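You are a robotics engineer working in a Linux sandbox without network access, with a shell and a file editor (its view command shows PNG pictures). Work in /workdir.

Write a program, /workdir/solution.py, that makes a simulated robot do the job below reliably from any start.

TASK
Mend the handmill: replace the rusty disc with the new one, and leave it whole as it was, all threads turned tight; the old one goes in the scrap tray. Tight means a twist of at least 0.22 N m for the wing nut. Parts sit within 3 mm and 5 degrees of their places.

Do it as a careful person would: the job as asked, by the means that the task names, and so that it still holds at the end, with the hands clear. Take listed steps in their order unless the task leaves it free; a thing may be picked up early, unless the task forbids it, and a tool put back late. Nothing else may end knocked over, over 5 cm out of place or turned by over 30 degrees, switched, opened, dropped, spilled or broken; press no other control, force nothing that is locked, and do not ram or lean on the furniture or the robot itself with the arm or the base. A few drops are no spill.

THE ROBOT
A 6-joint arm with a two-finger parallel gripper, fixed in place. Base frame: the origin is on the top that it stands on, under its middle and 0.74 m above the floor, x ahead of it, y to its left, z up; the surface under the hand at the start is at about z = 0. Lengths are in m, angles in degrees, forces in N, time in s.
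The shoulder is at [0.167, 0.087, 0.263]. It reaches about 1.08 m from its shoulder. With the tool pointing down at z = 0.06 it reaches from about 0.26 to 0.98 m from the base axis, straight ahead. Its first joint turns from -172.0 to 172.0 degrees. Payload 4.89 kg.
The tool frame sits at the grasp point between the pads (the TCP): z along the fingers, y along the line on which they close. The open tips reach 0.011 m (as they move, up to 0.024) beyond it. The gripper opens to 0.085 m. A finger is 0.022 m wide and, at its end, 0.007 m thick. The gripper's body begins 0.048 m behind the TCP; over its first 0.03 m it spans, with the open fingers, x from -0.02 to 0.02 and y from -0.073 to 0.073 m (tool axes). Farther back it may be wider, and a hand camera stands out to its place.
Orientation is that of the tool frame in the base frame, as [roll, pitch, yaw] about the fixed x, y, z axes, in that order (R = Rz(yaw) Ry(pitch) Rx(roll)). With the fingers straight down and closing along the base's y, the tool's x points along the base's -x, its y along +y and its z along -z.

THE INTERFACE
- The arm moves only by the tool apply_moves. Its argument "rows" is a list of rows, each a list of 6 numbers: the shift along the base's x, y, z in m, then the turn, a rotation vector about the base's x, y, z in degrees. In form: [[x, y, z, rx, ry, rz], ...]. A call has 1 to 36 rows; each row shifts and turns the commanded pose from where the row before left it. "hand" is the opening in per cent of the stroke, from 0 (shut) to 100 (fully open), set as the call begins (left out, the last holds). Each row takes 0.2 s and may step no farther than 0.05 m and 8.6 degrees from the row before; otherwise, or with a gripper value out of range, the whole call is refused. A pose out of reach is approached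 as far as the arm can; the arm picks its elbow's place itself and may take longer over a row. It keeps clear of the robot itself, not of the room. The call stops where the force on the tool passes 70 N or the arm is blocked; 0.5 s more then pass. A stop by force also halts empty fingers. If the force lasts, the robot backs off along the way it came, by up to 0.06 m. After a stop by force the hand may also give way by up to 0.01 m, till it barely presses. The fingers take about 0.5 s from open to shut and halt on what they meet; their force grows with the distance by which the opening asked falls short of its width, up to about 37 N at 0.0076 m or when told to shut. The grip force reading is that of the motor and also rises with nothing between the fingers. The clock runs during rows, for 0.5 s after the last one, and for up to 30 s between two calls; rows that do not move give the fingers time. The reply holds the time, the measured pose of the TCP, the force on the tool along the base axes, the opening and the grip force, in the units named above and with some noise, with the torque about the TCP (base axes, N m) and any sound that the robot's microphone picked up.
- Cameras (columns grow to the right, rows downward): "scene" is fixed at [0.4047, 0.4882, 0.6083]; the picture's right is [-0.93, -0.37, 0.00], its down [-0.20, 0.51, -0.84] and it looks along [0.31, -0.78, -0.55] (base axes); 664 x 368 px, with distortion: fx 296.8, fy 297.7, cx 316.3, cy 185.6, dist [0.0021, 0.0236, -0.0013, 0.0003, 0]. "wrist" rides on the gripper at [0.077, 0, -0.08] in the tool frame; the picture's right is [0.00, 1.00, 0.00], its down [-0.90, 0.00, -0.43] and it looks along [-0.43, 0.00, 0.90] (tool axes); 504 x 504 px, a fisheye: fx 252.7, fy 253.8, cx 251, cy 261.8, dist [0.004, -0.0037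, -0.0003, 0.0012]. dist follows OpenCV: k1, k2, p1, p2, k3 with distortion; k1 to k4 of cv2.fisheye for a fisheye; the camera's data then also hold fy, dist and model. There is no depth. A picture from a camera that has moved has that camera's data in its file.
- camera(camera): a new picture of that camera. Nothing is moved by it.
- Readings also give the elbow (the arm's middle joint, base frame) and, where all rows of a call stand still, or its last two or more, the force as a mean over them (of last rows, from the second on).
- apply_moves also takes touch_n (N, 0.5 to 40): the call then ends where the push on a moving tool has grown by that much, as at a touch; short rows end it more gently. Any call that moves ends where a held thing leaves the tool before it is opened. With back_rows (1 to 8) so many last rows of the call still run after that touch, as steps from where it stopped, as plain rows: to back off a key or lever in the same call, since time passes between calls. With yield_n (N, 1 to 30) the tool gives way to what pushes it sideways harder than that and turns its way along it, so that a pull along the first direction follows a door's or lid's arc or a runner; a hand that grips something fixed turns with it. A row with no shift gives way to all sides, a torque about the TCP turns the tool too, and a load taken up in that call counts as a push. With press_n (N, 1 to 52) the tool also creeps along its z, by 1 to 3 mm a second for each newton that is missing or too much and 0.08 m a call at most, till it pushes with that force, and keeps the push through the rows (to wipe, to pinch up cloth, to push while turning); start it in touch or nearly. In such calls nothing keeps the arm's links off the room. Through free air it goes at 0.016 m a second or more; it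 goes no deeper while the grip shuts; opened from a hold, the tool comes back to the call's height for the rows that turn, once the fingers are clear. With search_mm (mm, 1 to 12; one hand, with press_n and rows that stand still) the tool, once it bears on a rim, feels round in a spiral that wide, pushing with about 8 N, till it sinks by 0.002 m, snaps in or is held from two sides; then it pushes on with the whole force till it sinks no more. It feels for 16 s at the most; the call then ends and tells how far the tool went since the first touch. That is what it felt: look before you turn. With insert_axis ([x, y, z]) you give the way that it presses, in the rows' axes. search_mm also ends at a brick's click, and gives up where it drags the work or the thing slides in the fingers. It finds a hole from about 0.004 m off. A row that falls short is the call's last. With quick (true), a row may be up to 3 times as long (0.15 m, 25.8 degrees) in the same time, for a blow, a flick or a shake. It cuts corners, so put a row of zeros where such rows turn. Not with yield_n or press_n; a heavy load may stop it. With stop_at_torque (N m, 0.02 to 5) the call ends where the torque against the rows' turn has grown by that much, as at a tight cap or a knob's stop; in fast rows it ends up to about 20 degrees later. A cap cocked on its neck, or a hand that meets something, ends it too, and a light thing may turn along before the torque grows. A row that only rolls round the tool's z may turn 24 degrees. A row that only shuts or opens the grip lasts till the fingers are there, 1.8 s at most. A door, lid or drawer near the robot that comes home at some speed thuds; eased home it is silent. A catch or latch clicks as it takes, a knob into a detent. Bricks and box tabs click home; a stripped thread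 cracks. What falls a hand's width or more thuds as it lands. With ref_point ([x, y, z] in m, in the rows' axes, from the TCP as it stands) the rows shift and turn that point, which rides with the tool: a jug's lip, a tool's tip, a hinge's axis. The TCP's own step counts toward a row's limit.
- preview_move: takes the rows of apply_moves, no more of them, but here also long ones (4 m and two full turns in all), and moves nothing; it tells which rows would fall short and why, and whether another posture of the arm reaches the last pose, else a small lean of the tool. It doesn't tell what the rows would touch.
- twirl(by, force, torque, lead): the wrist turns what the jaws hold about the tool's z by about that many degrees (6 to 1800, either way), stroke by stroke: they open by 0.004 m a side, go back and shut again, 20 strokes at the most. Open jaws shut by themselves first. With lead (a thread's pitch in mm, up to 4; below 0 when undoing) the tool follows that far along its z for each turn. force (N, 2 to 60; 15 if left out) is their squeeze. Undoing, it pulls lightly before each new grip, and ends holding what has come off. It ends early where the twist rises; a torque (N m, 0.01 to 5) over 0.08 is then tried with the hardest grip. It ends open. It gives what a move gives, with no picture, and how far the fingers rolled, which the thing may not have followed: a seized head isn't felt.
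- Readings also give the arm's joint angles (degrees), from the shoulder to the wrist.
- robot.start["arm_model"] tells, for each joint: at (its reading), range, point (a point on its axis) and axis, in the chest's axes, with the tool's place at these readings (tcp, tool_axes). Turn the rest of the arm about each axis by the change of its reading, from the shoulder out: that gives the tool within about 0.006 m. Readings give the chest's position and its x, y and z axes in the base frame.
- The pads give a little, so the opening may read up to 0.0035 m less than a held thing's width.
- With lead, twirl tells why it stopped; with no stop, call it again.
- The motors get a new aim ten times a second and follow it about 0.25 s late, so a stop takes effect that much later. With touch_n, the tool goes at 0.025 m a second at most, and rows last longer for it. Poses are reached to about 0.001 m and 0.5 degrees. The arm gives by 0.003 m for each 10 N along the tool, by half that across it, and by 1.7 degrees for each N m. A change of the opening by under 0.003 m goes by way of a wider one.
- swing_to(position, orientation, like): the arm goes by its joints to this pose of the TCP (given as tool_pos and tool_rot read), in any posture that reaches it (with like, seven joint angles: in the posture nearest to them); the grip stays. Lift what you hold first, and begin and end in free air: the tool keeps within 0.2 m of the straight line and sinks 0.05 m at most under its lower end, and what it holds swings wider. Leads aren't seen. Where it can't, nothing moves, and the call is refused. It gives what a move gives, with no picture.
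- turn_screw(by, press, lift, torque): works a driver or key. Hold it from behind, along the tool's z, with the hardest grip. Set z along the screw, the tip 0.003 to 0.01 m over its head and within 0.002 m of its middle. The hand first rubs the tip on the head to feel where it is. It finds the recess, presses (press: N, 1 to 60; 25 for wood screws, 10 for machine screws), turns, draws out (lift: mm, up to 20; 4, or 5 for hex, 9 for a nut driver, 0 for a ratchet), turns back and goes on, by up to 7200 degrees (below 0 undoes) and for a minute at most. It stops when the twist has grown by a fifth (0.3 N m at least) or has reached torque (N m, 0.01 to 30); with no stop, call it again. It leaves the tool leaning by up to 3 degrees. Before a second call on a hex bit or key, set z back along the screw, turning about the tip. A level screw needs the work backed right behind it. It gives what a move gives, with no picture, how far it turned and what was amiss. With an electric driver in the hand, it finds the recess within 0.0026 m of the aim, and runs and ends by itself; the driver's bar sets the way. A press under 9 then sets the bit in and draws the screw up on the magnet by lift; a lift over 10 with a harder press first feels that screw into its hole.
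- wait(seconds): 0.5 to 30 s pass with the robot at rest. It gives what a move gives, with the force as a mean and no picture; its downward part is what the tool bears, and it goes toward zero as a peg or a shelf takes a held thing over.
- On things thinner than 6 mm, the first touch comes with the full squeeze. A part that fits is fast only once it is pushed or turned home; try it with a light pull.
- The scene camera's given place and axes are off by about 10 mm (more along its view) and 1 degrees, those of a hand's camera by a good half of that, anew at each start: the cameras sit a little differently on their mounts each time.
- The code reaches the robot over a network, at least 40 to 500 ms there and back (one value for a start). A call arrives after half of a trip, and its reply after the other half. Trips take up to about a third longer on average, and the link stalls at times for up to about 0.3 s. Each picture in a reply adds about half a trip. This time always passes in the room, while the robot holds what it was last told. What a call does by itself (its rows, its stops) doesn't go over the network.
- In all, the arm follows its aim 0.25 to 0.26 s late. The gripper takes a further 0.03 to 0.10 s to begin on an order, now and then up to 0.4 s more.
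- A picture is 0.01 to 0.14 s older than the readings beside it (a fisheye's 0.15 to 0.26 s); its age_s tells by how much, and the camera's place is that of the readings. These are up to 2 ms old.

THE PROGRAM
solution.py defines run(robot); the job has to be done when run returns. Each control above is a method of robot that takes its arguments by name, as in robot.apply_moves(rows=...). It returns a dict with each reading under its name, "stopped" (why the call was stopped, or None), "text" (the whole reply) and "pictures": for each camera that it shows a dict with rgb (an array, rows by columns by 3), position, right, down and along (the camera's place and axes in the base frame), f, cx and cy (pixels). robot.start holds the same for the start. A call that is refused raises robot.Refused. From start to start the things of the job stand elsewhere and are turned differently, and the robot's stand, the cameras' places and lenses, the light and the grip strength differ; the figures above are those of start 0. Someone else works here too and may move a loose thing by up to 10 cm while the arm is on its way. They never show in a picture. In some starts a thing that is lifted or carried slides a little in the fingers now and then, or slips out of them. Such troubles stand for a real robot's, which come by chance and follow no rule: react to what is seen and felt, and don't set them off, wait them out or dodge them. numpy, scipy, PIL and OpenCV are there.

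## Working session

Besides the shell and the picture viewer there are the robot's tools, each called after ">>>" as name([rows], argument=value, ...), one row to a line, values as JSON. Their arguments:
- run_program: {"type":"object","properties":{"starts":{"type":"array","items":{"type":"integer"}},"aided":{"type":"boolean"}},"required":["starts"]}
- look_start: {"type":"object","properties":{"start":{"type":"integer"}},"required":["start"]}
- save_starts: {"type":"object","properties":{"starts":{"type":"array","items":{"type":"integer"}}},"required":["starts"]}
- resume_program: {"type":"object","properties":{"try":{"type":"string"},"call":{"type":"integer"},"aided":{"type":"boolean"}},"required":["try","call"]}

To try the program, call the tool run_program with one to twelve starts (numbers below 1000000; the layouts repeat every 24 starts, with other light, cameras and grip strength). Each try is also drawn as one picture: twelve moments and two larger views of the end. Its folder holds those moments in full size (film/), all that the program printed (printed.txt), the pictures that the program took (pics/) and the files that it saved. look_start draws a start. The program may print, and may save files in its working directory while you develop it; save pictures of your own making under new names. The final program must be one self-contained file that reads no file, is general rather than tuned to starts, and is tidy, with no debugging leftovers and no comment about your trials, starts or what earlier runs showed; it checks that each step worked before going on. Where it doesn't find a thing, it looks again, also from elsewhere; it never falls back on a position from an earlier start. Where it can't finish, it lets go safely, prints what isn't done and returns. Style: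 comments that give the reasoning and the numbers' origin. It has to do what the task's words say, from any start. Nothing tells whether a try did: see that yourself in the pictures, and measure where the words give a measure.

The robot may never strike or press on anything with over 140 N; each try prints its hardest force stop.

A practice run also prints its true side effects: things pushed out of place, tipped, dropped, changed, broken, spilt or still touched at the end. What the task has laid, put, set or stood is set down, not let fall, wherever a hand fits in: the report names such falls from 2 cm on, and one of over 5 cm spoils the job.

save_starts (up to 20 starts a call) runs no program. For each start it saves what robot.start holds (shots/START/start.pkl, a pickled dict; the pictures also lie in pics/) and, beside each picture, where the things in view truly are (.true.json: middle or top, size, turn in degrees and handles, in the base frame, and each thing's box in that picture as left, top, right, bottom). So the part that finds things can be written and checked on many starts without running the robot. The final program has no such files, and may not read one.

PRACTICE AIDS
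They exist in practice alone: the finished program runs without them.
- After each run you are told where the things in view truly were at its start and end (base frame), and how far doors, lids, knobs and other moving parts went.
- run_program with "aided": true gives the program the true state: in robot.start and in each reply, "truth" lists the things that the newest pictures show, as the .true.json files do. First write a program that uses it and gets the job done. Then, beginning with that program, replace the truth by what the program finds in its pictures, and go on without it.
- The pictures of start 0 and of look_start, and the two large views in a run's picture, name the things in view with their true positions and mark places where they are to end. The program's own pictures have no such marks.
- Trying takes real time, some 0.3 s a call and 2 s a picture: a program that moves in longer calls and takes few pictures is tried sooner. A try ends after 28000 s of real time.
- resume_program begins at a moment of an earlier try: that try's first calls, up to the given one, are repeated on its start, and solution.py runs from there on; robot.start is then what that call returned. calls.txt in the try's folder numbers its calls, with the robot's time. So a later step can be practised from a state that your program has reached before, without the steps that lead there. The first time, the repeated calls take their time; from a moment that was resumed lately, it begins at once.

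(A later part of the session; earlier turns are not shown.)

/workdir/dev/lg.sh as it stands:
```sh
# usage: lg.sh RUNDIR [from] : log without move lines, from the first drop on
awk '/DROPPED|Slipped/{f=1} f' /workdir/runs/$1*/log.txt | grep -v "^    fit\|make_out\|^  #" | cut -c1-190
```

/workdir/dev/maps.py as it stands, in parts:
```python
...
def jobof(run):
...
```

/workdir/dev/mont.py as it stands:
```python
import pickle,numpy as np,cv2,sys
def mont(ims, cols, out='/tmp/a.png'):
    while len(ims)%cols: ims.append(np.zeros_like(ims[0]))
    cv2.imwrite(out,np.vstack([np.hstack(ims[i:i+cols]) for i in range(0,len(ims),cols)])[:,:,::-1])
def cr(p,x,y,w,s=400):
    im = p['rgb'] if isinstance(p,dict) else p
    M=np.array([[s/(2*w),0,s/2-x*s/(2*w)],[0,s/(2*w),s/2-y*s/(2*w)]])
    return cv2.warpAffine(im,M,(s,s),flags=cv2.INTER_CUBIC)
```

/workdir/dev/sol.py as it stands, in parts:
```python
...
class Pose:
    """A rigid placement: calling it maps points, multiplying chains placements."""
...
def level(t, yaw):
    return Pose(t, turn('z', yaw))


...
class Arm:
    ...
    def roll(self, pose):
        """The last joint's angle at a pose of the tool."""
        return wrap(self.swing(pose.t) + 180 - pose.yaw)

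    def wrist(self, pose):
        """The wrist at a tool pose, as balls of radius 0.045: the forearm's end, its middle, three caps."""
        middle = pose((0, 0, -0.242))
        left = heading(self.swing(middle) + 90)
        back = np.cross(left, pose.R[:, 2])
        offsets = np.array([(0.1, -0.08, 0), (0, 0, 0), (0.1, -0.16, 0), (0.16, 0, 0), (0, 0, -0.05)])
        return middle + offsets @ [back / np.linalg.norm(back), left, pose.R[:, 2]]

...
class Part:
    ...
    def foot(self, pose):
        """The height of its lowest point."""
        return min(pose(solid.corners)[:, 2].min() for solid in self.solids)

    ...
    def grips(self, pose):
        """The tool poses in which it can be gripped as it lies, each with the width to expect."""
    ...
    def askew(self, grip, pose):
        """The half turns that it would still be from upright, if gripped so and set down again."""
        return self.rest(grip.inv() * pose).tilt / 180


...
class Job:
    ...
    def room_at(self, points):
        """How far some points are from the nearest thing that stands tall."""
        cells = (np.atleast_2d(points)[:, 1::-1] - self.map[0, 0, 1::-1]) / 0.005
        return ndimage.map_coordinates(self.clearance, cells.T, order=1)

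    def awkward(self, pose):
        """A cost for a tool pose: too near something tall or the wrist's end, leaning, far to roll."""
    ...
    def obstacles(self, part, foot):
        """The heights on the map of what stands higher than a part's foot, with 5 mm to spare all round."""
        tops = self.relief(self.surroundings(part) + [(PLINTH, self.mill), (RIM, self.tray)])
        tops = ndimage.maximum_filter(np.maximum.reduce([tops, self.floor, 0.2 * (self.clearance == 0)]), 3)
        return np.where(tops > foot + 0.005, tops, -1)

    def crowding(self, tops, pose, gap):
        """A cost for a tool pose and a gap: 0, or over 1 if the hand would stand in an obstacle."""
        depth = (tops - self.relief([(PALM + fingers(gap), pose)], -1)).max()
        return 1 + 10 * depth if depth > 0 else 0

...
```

```bash
cd /workdir/dev; cat maps.py L.py; cat > d1.py <<'E'
from maps import *
j=jobof('/workdir/runs/070_start13010') if True else None
j.mill=level((.171,.488,0),45); j.tray=level((.333,.689,0),18); j.new.pose=Pose((.041,.358,0))
n=j.nuts[0]; n.seat=None
pose=level((.4549,.610,0),38.2)*n.rests[2]; pose=Pose((.4549,.610,.007),pose.R); n.pose=pose
tops=j.obstacles(n,n.foot(pose)); print('foot',n.foot(pose))
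for g,w in n.grips(pose).items():
    wr=j.arm.wrist(g)
    print(np.round(g.t*1e3),round(g.yaw),round(g.tilt),'awk',round(j.awkward(g),2),'crowd',round(j.crowding(tops,g,w+.018),2),'askew',n.askew(g,pose),'roll',round(j.arm.roll(g)),'room',j.room_at(wr).min().round(3),wr[:,2].min().round(3))
E
python3 d1.py
```

```text
from L import *
import re
def jobof(run):
    L=open(f'/workdir/runs/{run}/log.txt').read()
    class Rb: start={'arm_model':{'point':[[0.06,0,0]]},'tool_pos':[0.45,0,0.3],'tool_rot':[180,0,180],'joint angles':[0]*7,'finger_gap':.085,'force':[0,0,0],'wrist_torque':[0,0,0]}
    j=Job(Rb); vars(j).update(pickle.load(open(f'/workdir/runs/{run}/maps.pkl','rb')))
    num=r'(-?[\d.]+)'
    m=re.search(rf'tray <{num} {num} {num} y{num} .*?new <{num} {num}',L); v=list(map(float,m.groups()))
    j.tray=level((v[0]/1e3,v[1]/1e3,0),v[3]); j.new.pose=Pose((v[4]/1e3,v[5]/1e3,0.005))
    m=re.findall(rf's locate_mill: <{num} {num} {num} y{num}',L)
    if m: v=list(map(float,m[min(1,len(m)-1)])); j.mill=level((v[0]/1e3,v[1]/1e3,0),v[3])
    j.arm.keep_to(j.map[j.clearance>0.13]); return j
def byLayout():
    R={}
    for d in sorted(glob.glob('/workdir/runs/*/maps.pkl')):
        run=d.split('/')[-2]; 
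        try: L=open(d[:-8]+'log.txt').read()
        except: continue
        if 's survey: fix' in L and 's locate_mill: <' in L and 'clearance' in pickle.load(open(d,'rb')): R[int(run.split('start')[1])%24]=run
    return R
if __name__=='__main__':
    Rn=byLayout(); print(Rn); ims=[]
    for k in sorted(Rn):
        j=jobof(Rn[k]); im=np.dstack([np.clip(j.clearance*900,0,160)+60*(j.clearance>0),np.clip(j.clearance*900,0,160)+60*(j.flat>0.045),90*(j.clearance>0)+j.floor*1e4]).astype('u1').copy()
        px=lambda p:tuple(int(x) for x in (np.array(p)[:2]-j.map[0,0,:2])/0.005)
        cv2.circle(im,px(j.arm.axis),15,(255,0,0),2); cv2.circle(im,px(j.arm.axis),int(0.72/.005),(255,0,0),1)
        cv2.polylines(im,[np.array([px(j.mill((x,y,0))) for x,y in((-.1,-.11),(.1,-.11),(.1,.13),(-.1,.13))])],True,(0,0,255),2)
        cv2.polylines(im,[np.array([px(j.tray((x,y,0))) for x,y in((-.085,-.075),(.085,-.075),(.085,.075),(-.085,.075))])],True,(255,0,255),2)
        im=im[::-1].copy(); cv2.putText(im,str(k),(5,20),0,0.7,(255,255,255),2); ims.append(im)
    mont(ims,6,'/workdir/dev/o.png')
import sys,pickle,json,time,os,glob; sys.path.insert(0,'/workdir/dev')
exec(''.join(open(f'/workdir/dev/{f}.py').read() for f in ('p1','p2','p3','p4','ov')))
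from mont import *
np.set_printoptions(suppress=True,precision=1,linewidth=200)
def load(run):
    P=pickle.load(open(f'/workdir/runs/{run}/pics.pkl','rb'))
    for p in P: p['rgb']=cv2.imdecode(p['rgb'],1)
    return P
def V(p,fix=None):
    v=View(p,p['fix'] if fix is None else fix); v.tool=Pose(*p['tool']); v.hand=[(fingers(p['gap']),v.tool)]; return v
def tru(p,name): return [t for t in p['truth'] if name in t['name'] and 'centre' in t]
def tpose(t):
    h={'wing nut':.012,'mill yoke':.039,'handmill body':0.07}.get(t['name'],.013)
    return level(t['centre'],t['yaw'])*Pose((0,-0.0095*(h==0.07),-h))
R=lambda p:f'<{(p.t*1000)} y{p.yaw:.1f} t{p.tilt:.1f}>'Traceback (most recent call last):
  File "/workdir/dev/d1.py", line 2, in <module>
    j=jobof('/workdir/runs/070_start13010') if True else None
      ~~~~~^^^^^^^^^^^^^^^^^^^^^^^^^^^^^^^^
  File "/workdir/dev/maps.py", line 4, in jobof
    L=open(f'/workdir/runs/{run}/log.txt').read()
      ~~~~^^^^^^^^^^^^^^^^^^^^^^^^^^^^^^^^
FileNotFoundError: [Errno 2] No such file or directory: '/workdir/runs//workdir/runs/070_start13010/log.txt'
```

```bash
cd /workdir/dev; sed -i "s#/workdir/runs/070_start13010#070_start13010#" d1.py; python3 d1.py; python3 maps.py >/dev/null
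```

```text
foot -0.0004999999999999996
[466. 596.  25.] -52 180 awk 0.0 crowd 0 askew 0.49999999999999994 roll -83 room 0.044 0.267
[468. 594.  26.] -52 150 awk inf crowd 1.56 askew 0.0 roll -83 room 0.0 0.236
[459. 605.  22.] -52 120 awk 0.43 crowd 1.09 askew 0.49999999999999994 roll -82 room 0.116 0.143
[466. 596.  25.] 128 180 awk 0.0 crowd 0 askew 0.49999999999999994 roll 97 room 0.044 0.267
[464. 598.  26.] 128 150 awk 0.17 crowd 1.03 askew 0.49999999999999994 roll 97 room 0.151 0.236
[474. 586.  22.] 128 120 awk inf crowd 2.72 askew 0.0 roll 96 room 0.0 0.143
```

View /workdir/dev/o.png

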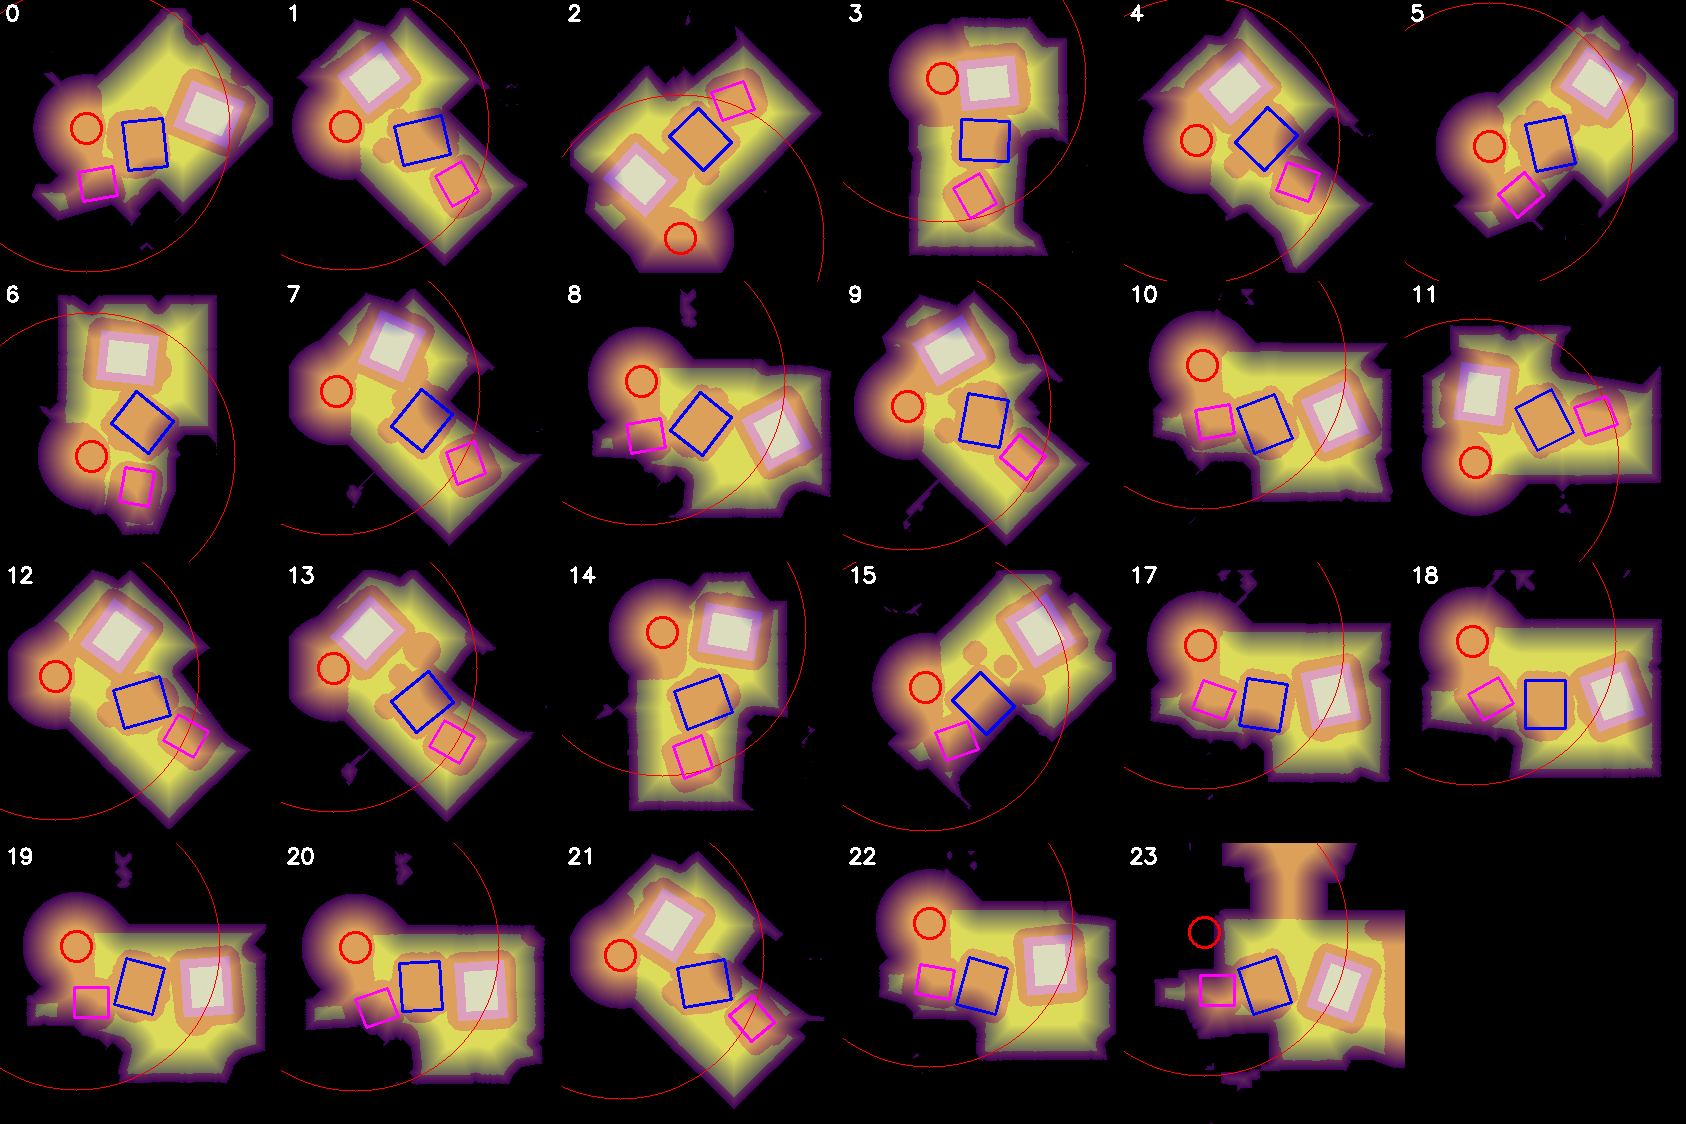

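```bash
cd /workdir/dev; sed -n 1,142p p2.py
```

```text
def outline(view, scene, own):
    """Points on the borders where the first items of a scene show steel, and the way out of it."""
    corners = view.project(np.vstack([pose(s.corners) for solids, pose in scene[:own] for s in solids]))
    low, high = np.maximum(corners.min(0) - 8, 0), np.minimum(corners.max(0) + 8, view.seen.shape[::-1])
    if (high - low).min() < 8:
        return np.zeros((0, 3)), np.zeros((0, 2))
    step = max(0.5, np.sqrt(np.prod(high - low)) / 220)
    px = np.dstack(np.meshgrid(np.arange(low[0], high[0], step), np.arange(low[1], high[1], step)))
    depth, owner, look = trace(view.eye, view.rays(px), scene)
    mine = ((look == BRIGHT) & (owner < own)).astype(np.float32)
    vague = (look == VAGUE) | ((look == BRIGHT) & (owner >= own)) | (sample(view.seen, px) < 1)
    vague = ndimage.maximum_filter(vague, 2 * int(2.5 / step) + 1)
    gy, gx = np.gradient(cv2.GaussianBlur(mine, (0, 0), 1.5))
    edge = (mine > ndimage.binary_erosion(mine, border_value=1)) & ~vague & (np.hypot(gx, gy) > 0.15)
    out = -np.c_[gx[edge], gy[edge]]
    out /= np.linalg.norm(out, axis=1, keepdims=True)
    border = px[edge] + out * step / 2 * np.abs(out).max(1, keepdims=True)
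    return view.eye + view.rays(border) * depth[edge][:, None], out


def edges(view, px, out, reach):
    """How many pixels along out the picture turns from steel to wood, and whether it does."""
    s = np.arange(-reach - 2, reach + 2.01, 0.5)
    tint, blue = np.moveaxis(sample(view.tint, px[:, None] + s[None, :, None] * out[:, None]), 2, 0)
    rise, s = tint[:, 4:] - tint[:, :-4], s[3:-3]
    a, b, c = rise[:, :-2], rise[:, 1:-1], rise[:, 2:]
    peaks = (b >= a) & (b > c) & (b > 0.11 * blue[:, 6:])
    best = (peaks * b * np.exp(-0.5 * (s / reach) ** 2)).argmax(1)
    a, b, c, found = (m[np.arange(len(px)), best] for m in (a, b, c, peaks))
    return s[best] + 0.5 * np.clip(0.5 * (a - c) / np.minimum(a - 2 * b + c, -1e-6), -1, 1), found


def fit(views, parts, start, play, others=(), axes=np.eye(3), reaches=(8, 4, 2.5, 2)):
    """Move parts, a list of (solids, pose), as one till their outline meets that in the views.

    play is how far they may be from start: mm along and degrees about the given axes.
    others hide them or stand behind them. Returns the share of outline that fits, and the pose.
    """
    play = np.array(play) * np.repeat([0.001, np.pi / 180], 3)

    def moved(x):
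        step = x[:6] * play
        return Pose(start.t + axes @ step[:3], Rot.from_rotvec(axes @ step[3:]).as_matrix() @ start.R)

    def across(x):  # the last unknown is the tenths of a pixel by which blur swells the steel
        pose = moved(x)
        return np.concatenate([(v.project(pose(p)) * out).sum(1) for v, p, out in marks]) + 0.1 * x[6]

    x = np.zeros(7)
    for reach in reaches:
        pose, marks = moved(x), []
        for view in views:
            scene = [(solids, pose * place) for solids, place in parts] + list(others) + view.hand
            points, out = outline(view, scene, len(parts))
            if len(points):
                marks.append((view, pose.inv()(points), out))
        if not marks:
            return 0.0, pose
        for width in (reach, max(2, reach / 2)):
            found = [edges(v, v.project(moved(x)(p)), out, width) for v, p, out in marks]
            offset, ok = map(np.concatenate, zip(*found))
            aim = across(x) - 0.1 * x[6] + offset
            for _ in range(4):  # Gauss-Newton; some ten neighbouring points tell as much as one
                miss = across(x) - aim
                slope = np.column_stack([(across(x + d * 1e-3) - aim - miss) * 1e3 for d in np.eye(7)])
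                weighted = slope.T * (0.1 * ok / (1 + (4 * miss / width) ** 2))
                x = x - np.linalg.solve(weighted @ slope + np.eye(7), weighted @ miss + x)
    return float(np.mean(ok & (abs(across(x) - aim) < 1.2))), moved(x)


def along_ribs(views, pose):
    """Turn a disc's pose onto its eight ribs; every other one is square to its hole."""
    angle, r = np.meshgrid(np.radians(np.arange(0, 360, 0.5)), np.arange(23, 40))
    points = pose(np.dstack([r * np.cos(angle), r * np.sin(angle), 12.5 - 0.155 * r]) / 1000)
    lines = 0
    for view in views:
        light = sample(view.light, view.project(points))
        lines = lines + abs(light - ndimage.median_filter(light, (1, 41), mode='wrap')).mean(0)
    lines = ndimage.gaussian_filter1d(lines.reshape(8, -1).sum(0), 4, mode='wrap')
    return pose * spun(wrap(lines.argmax() / 2, 45))


def grain_matches(views, centre, reach):
    """Pixels at which two views show the same grain of the table, away from the mill at centre."""
    cell, half = 0.0012, 12
    points, margin = grid(centre, 0.36, cell), half + reach
    usable = np.pad(apart(points, centre)[margin:-margin, margin:-margin] > 0.16, margin)
    maps = []
    for view in views:
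        px = view.project(points)
        light = sample(view.light, px)
        grain = cv2.GaussianBlur(light, (0, 0), 0.6) - cv2.GaussianBlur(light, (0, 0), 4)
        shown = ndimage.minimum_filter(sample(view.clear, px), 2 * half + 1) > 0.99
        maps.append((np.clip(grain, -0.06, 0.06), shown & usable))
    matches = []
    for i, j in itertools.combinations(range(len(views)), 2):
        (first, first_shown), (second, second_shown) = maps[i], maps[j]
        corners = cv2.goodFeaturesToTrack(first, 250, 0.01, 14, blockSize=15,
                                          mask=(first_shown & second_shown).astype(np.uint8))
        pairs = []
        for x, y in () if corners is None else corners[:, 0].astype(int):
            scores = cv2.matchTemplate(second[y - margin:y + margin + 1, x - margin:x + margin + 1],
                                       first[y - half:y + half + 1, x - half:x + half + 1],
                                       cv2.TM_CCOEFF_NORMED)
            _, top, _, (u, v) = cv2.minMaxLoc(scores)
            if top < 0.7 or not (0 < u < 2 * reach and 0 < v < 2 * reach):
                continue
            n = scores[v - 1:v + 2, u - 1:u + 2]
            skew = (n[0, 2] + n[2, 0] - n[2, 2] - n[0, 0]) / 4
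            bend = [[2 * top - n[1, 2] - n[1, 0], skew], [skew, 2 * top - n[2, 1] - n[0, 1]]]
            if np.linalg.eigvalsh(bend)[0] > 0.02:  # a peak, not a ridge along the grain
                peak = np.linalg.solve(bend, [n[1, 2] - n[1, 0], n[2, 1] - n[0, 1]]) / 2 + (u, v)
                pairs.append((points[y, x], points[y, x] + np.r_[(peak - reach) * cell, 0]))
        if pairs:
            here, there = np.swapaxes(pairs, 0, 1)
            matches.append((views[i], views[i].project(here), views[j], views[j].project(there)))
    return matches


def calibrate(views, centre):
    """Find how the wrist camera really sits, by making the table agree between the views.

    Returns the correction for View.mount and the number of matches that bear it out.
    """
    def misses(fix):
        for view in views:
            view.mount(fix)
        return np.vstack([b.project(a.on_table(here)) - there for a, here, b, there in matches]).ravel()

    fix = np.zeros(6)
    for reach, scales in ((24, (3, 1, 0.4)), (4, (0.3,))):
        matches = grain_matches(views, centre, reach)
        if not matches:
            return fix, 0
        for scale in scales:
            fix = least_squares(misses, fix, loss='cauchy', f_scale=scale, x_scale=0.01).x
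        agree = np.sum(np.linalg.norm(misses(fix).reshape(-1, 2), axis=1) < 0.8)
    return fix, int(agree)
```

```bash
cd /workdir/runs; for s in 13012 13016 13017; do echo == $s; sh ../dev/lg.sh 070_start$s | grep -v "free_places\|locate_tray\|nut_on\|take:\|drag:" | cut -c1-150| tail -n 400 | head -22; done; sh ../dev/lg.sh 070_start13011 | tail -32 | cut -c1-150; grep leant 070_start13015/log.txt | cut -c1-330
```

```text
== 13012
DROPPED wing nut in unscrew row 4/5 at [352.4  48.1 181.3]
197s unscrew RAISED Slipped 
198s lose: wing nut [([0.365, 0.08, 0.032], -115.0, 180), ([0.445, -0.041, 0.14], -43.0, 0)]
226s locate: wing nut <366.1 82.1 48.2 y-117.5 t180.0> err [1.1 2.1 4.2] yaw -2.5 truetilt 180
226s best RAISED Stuck a place is out of reach
226s close_on: wing nut False
226s best: <364.0 97.9 63.9 y-80.0 t150.0> awk 0.15
335s locate: wing nut <377.4 41.5 15.0 y157.3 t90.0> err [  7.8 -49.6 -17. ] yaw -87.7 truetilt 180
335s best RAISED Stuck a place is out of reach
335s close_on: wing nut False
335s best: <370.5 33.7 46.0 y60.0 t180.0> awk 0.19
504s locate: wing nut <365.8 81.6 42.4 y-117.3 t180.0> err [ 0.8  1.6 -1.6] yaw -2.3 truetilt 180
504s best RAISED Stuck a place is out of reach
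504s close_on: wing nut False
504s best: <363.7 97.4 58.2 y-80.0 t150.0> awk 0.15
622s locate: wing nut <365.7 81.7 47.0 y-117.8 t180.0> err [0.7 1.7 3. ] yaw -2.8 truetilt 180
622s best RAISED Stuck a place is out of reach
622s close_on: wing nut False
622s best: <363.7 97.5 62.8 y-80.0 t150.0> awk 0.15
679s locate: wing nut <358.3 -17.2 12.6 y-108.0 t90.0> err [ -98.1   27.5 -127.4] yaw -65.0 truetilt 0
679s best RAISED Stuck a place is out of reach
679s close_on: wing nut False
== 13016
DROPPED wing nut in unscrew row 1/5 at [ 416.1 -243.9  169.1]
171s unscrew: wing nut True
171s sits_well: wing nut False held <0.0 0.0 33.4 y90.0 t180.0> share 0.52 held:err [ 0.   0.1 -0.3] yaw -0.5 truetilt 0
171s best: <619.0 -214.0 43.4 y-50.0 t180.0> awk 0.00
184s set_down: wing nut True
184s park: wing nut True
184s move: wing nut 
190s locate_mill: <370.4 -208.1 0.0 y142.5 t0.0> err [-0.3  0.3 -0. ] 0.5
DROPPED wing nut in unscrew row 5/5 at [ 319.9 -167.4  184.1]
322s unscrew RAISED Slipped 
323s lose: wing nut [([0.619, -0.214, 0.022], -140.0, 0), ([0.266, -0.143, 0.007], -63.0, 113)]
401s locate: wing nut <274.6 -135.8 10.4 y122.7 t103.0> err [-1.1  0.7  0.7] yaw 5.7 truetilt 113
401s best RAISED Stuck a place is out of reach
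401s close_on: wing nut False
401s best: <261.8 -150.0 35.4 y60.0 t150.0> awk 0.22
470s locate: wing nut <289.5 -124.2 9.5 y121.3 t88.0> err [ 1.2 -1.3  1.9] yaw 0.3 truetilt 90
470s best RAISED Stuck a place is out of reach
470s close_on: wing nut False
470s best: <286.8 -131.5 40.1 y140.0 t165.0> awk 0.19
498s locate: wing nut <289.0 -123.9 5.7 y120.4 t88.5> err [ 0.7 -0.9 -2. ] yaw -0.6 truetilt 90
498s best RAISED Stuck a place is out of reach
498s close_on: wing nut False
== 13017
DROPPED wing nut in park.set_down.travel row 10/26 at [500.4  49.1 251. ]
301s set_down RAISED Slipped 
301s park RAISED Slipped 
302s lose: wing nut [([0.545, 0.142, 0.012], 82.0, 0), ([0.554, 0.052, 0.008], -74.0, 90)]
326s locate: wing nut <542.6 49.0 7.1 y-73.5 t89.0> err [ 0.1  0.4 -0.7] yaw 0.5 truetilt 90
326s best RAISED Stuck a place is out of reach
326s close_on: wing nut False
326s best: <551.0 54.9 38.3 y180.0 t180.0> awk 0.01
357s locate: wing nut <492.8 87.9 0.5 y-143.6 t0.0> err [0.8 0.9 0.5] yaw 0.4 truetilt 0
357s best: <492.8 87.9 26.0 y36.4 t180.0> awk 0.00
372s close_on: wing nut True
374s sits_well: wing nut True held <-0.6 0.0 25.4 y180.0 t180.0> share 0.85 held:err [0.8 0.7 0.8] yaw 0.7 truetilt 1
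374s best: <445.5 167.4 25.4 y40.0 t180.0> awk 0.00
384s set_down: wing nut True
384s park: wing nut True
389s locate: wing nut <444.8 166.7 0.8 y-140.9 t0.0> err [0.8 0.7 0.8] yaw 0.1 truetilt 0
389s best: <444.8 166.7 26.3 y129.1 t180.0> awk 0.00
398s close_on: wing nut True
DROPPED wing nut in take row 1/4 at [444.8 166.9  35.4]
404s sits_well: wing nut False held <-0.2 0.0 35.1 y-90.0 t180.0> share 0.71 held:err [-0.2 -0.3  0.3] yaw 0.5 truetilt 1
404s best: <444.9 167.2 35.1 y130.0 t180.0> awk 0.00
412s set_down: wing nut True
832s locate_mill: <264.9 -311.5 0.0 y-92.4 t0.0> err [-0.6  0.1 -0. ] -0.4
838s locate: yoke <573.0 -143.1 10.8 y120.0 t87.0> err [-0.8  0.4 -0.2] yaw -0.0 truetilt 88
838s best: <515.0 -176.5 34.2 y-150.0 t180.0> awk 0.00
850s close_on: yoke True
853s take: yoke False
853s sits_well: yoke True held <-67.2 0.0 18.5 y90.0 t93.0> share 0.20 held:err [-0.1  0.2 -0.6] yaw -0.1 truetilt 88
853s free_places: [ 539. -164.    0.]
853s best: <514.5 -178.1 29.4 y-150.0 t180.0> awk 0.00
865s set_down: yoke True
865s park: yoke True
870s locate_mill: <264.9 -311.6 0.0 y-92.4 t0.0> err [-0.6  0.  -0. ] -0.4
876s locate: yoke <572.2 -144.0 10.8 y119.9 t87.0> err [-0.5  0.6 -0.2] yaw -0.1 truetilt 88
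876s best: <514.2 -177.4 34.3 y-150.1 t180.0> awk 0.00
888s close_on: yoke True
891s take: yoke False
891s sits_well: yoke True held <-67.1 0.0 19.9 y90.0 t93.0> share 0.24 held:err [-0.5 -0.3 -1. ] yaw 0.0 truetilt 88
891s free_places: [ 539. -164.    0.]
891s best: <514.6 -178.1 30.9 y-150.0 t180.0> awk 0.00
903s set_down: yoke True
903s park: yoke True
909s locate_mill: <264.8 -311.5 0.0 y-92.5 t0.0> err [-0.7  0.1 -0. ] -0.5
915s locate: yoke <573.1 -143.3 10.8 y119.8 t87.0> err [-0.7  0.4 -0.2] yaw -0.2 truetilt 88
915s best: <515.0 -176.5 34.3 y-150.2 t180.0> awk 0.00
927s close_on: yoke True
930s take: yoke False
930s sits_well: yoke True held <-67.7 0.0 19.1 y90.0 t93.0> share 0.23 held:err [-0.4 -0.4 -0.5] yaw -0.2 truetilt 88
930s free_places: [ 539. -164.    0.]
930s best: <514.1 -178.4 30.0 y-150.0 t180.0> awk 0.00
941s set_down: yoke True
941s park: yoke True
941s move RAISED Stuck the yoke would not go where it should
944s withdraw:  
  #113 198s locate.look_at.travel n8 dz116.2 rz25  -> [330.1 -88.5 191.6] j-66.4 F[ 0.3  0.4 -0.1] T[0.0, -0.01, 0.0] g0.0/26 the upper arm leant on something, up to 34 N stops so far: 1 stopped in row 5: the arm was blocked (upper arm on something outside); the commanded pose is now the measured one
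  #132 225s locate.look_at.travel n8 dz117.4 rz25  -> [336.3 -96.5 186.9] j-66.7 F[ 0.5 -0.5  0.1] T[-0.02, -0.03, -0.01] g0.0/27 the upper arm leant on something, up to 40 N hardest press of base, trunk or arm so far: 35 N stops so far: 2 stopped in row 5: the arm was blocked (upper arm on something outside); the commanded pose
```

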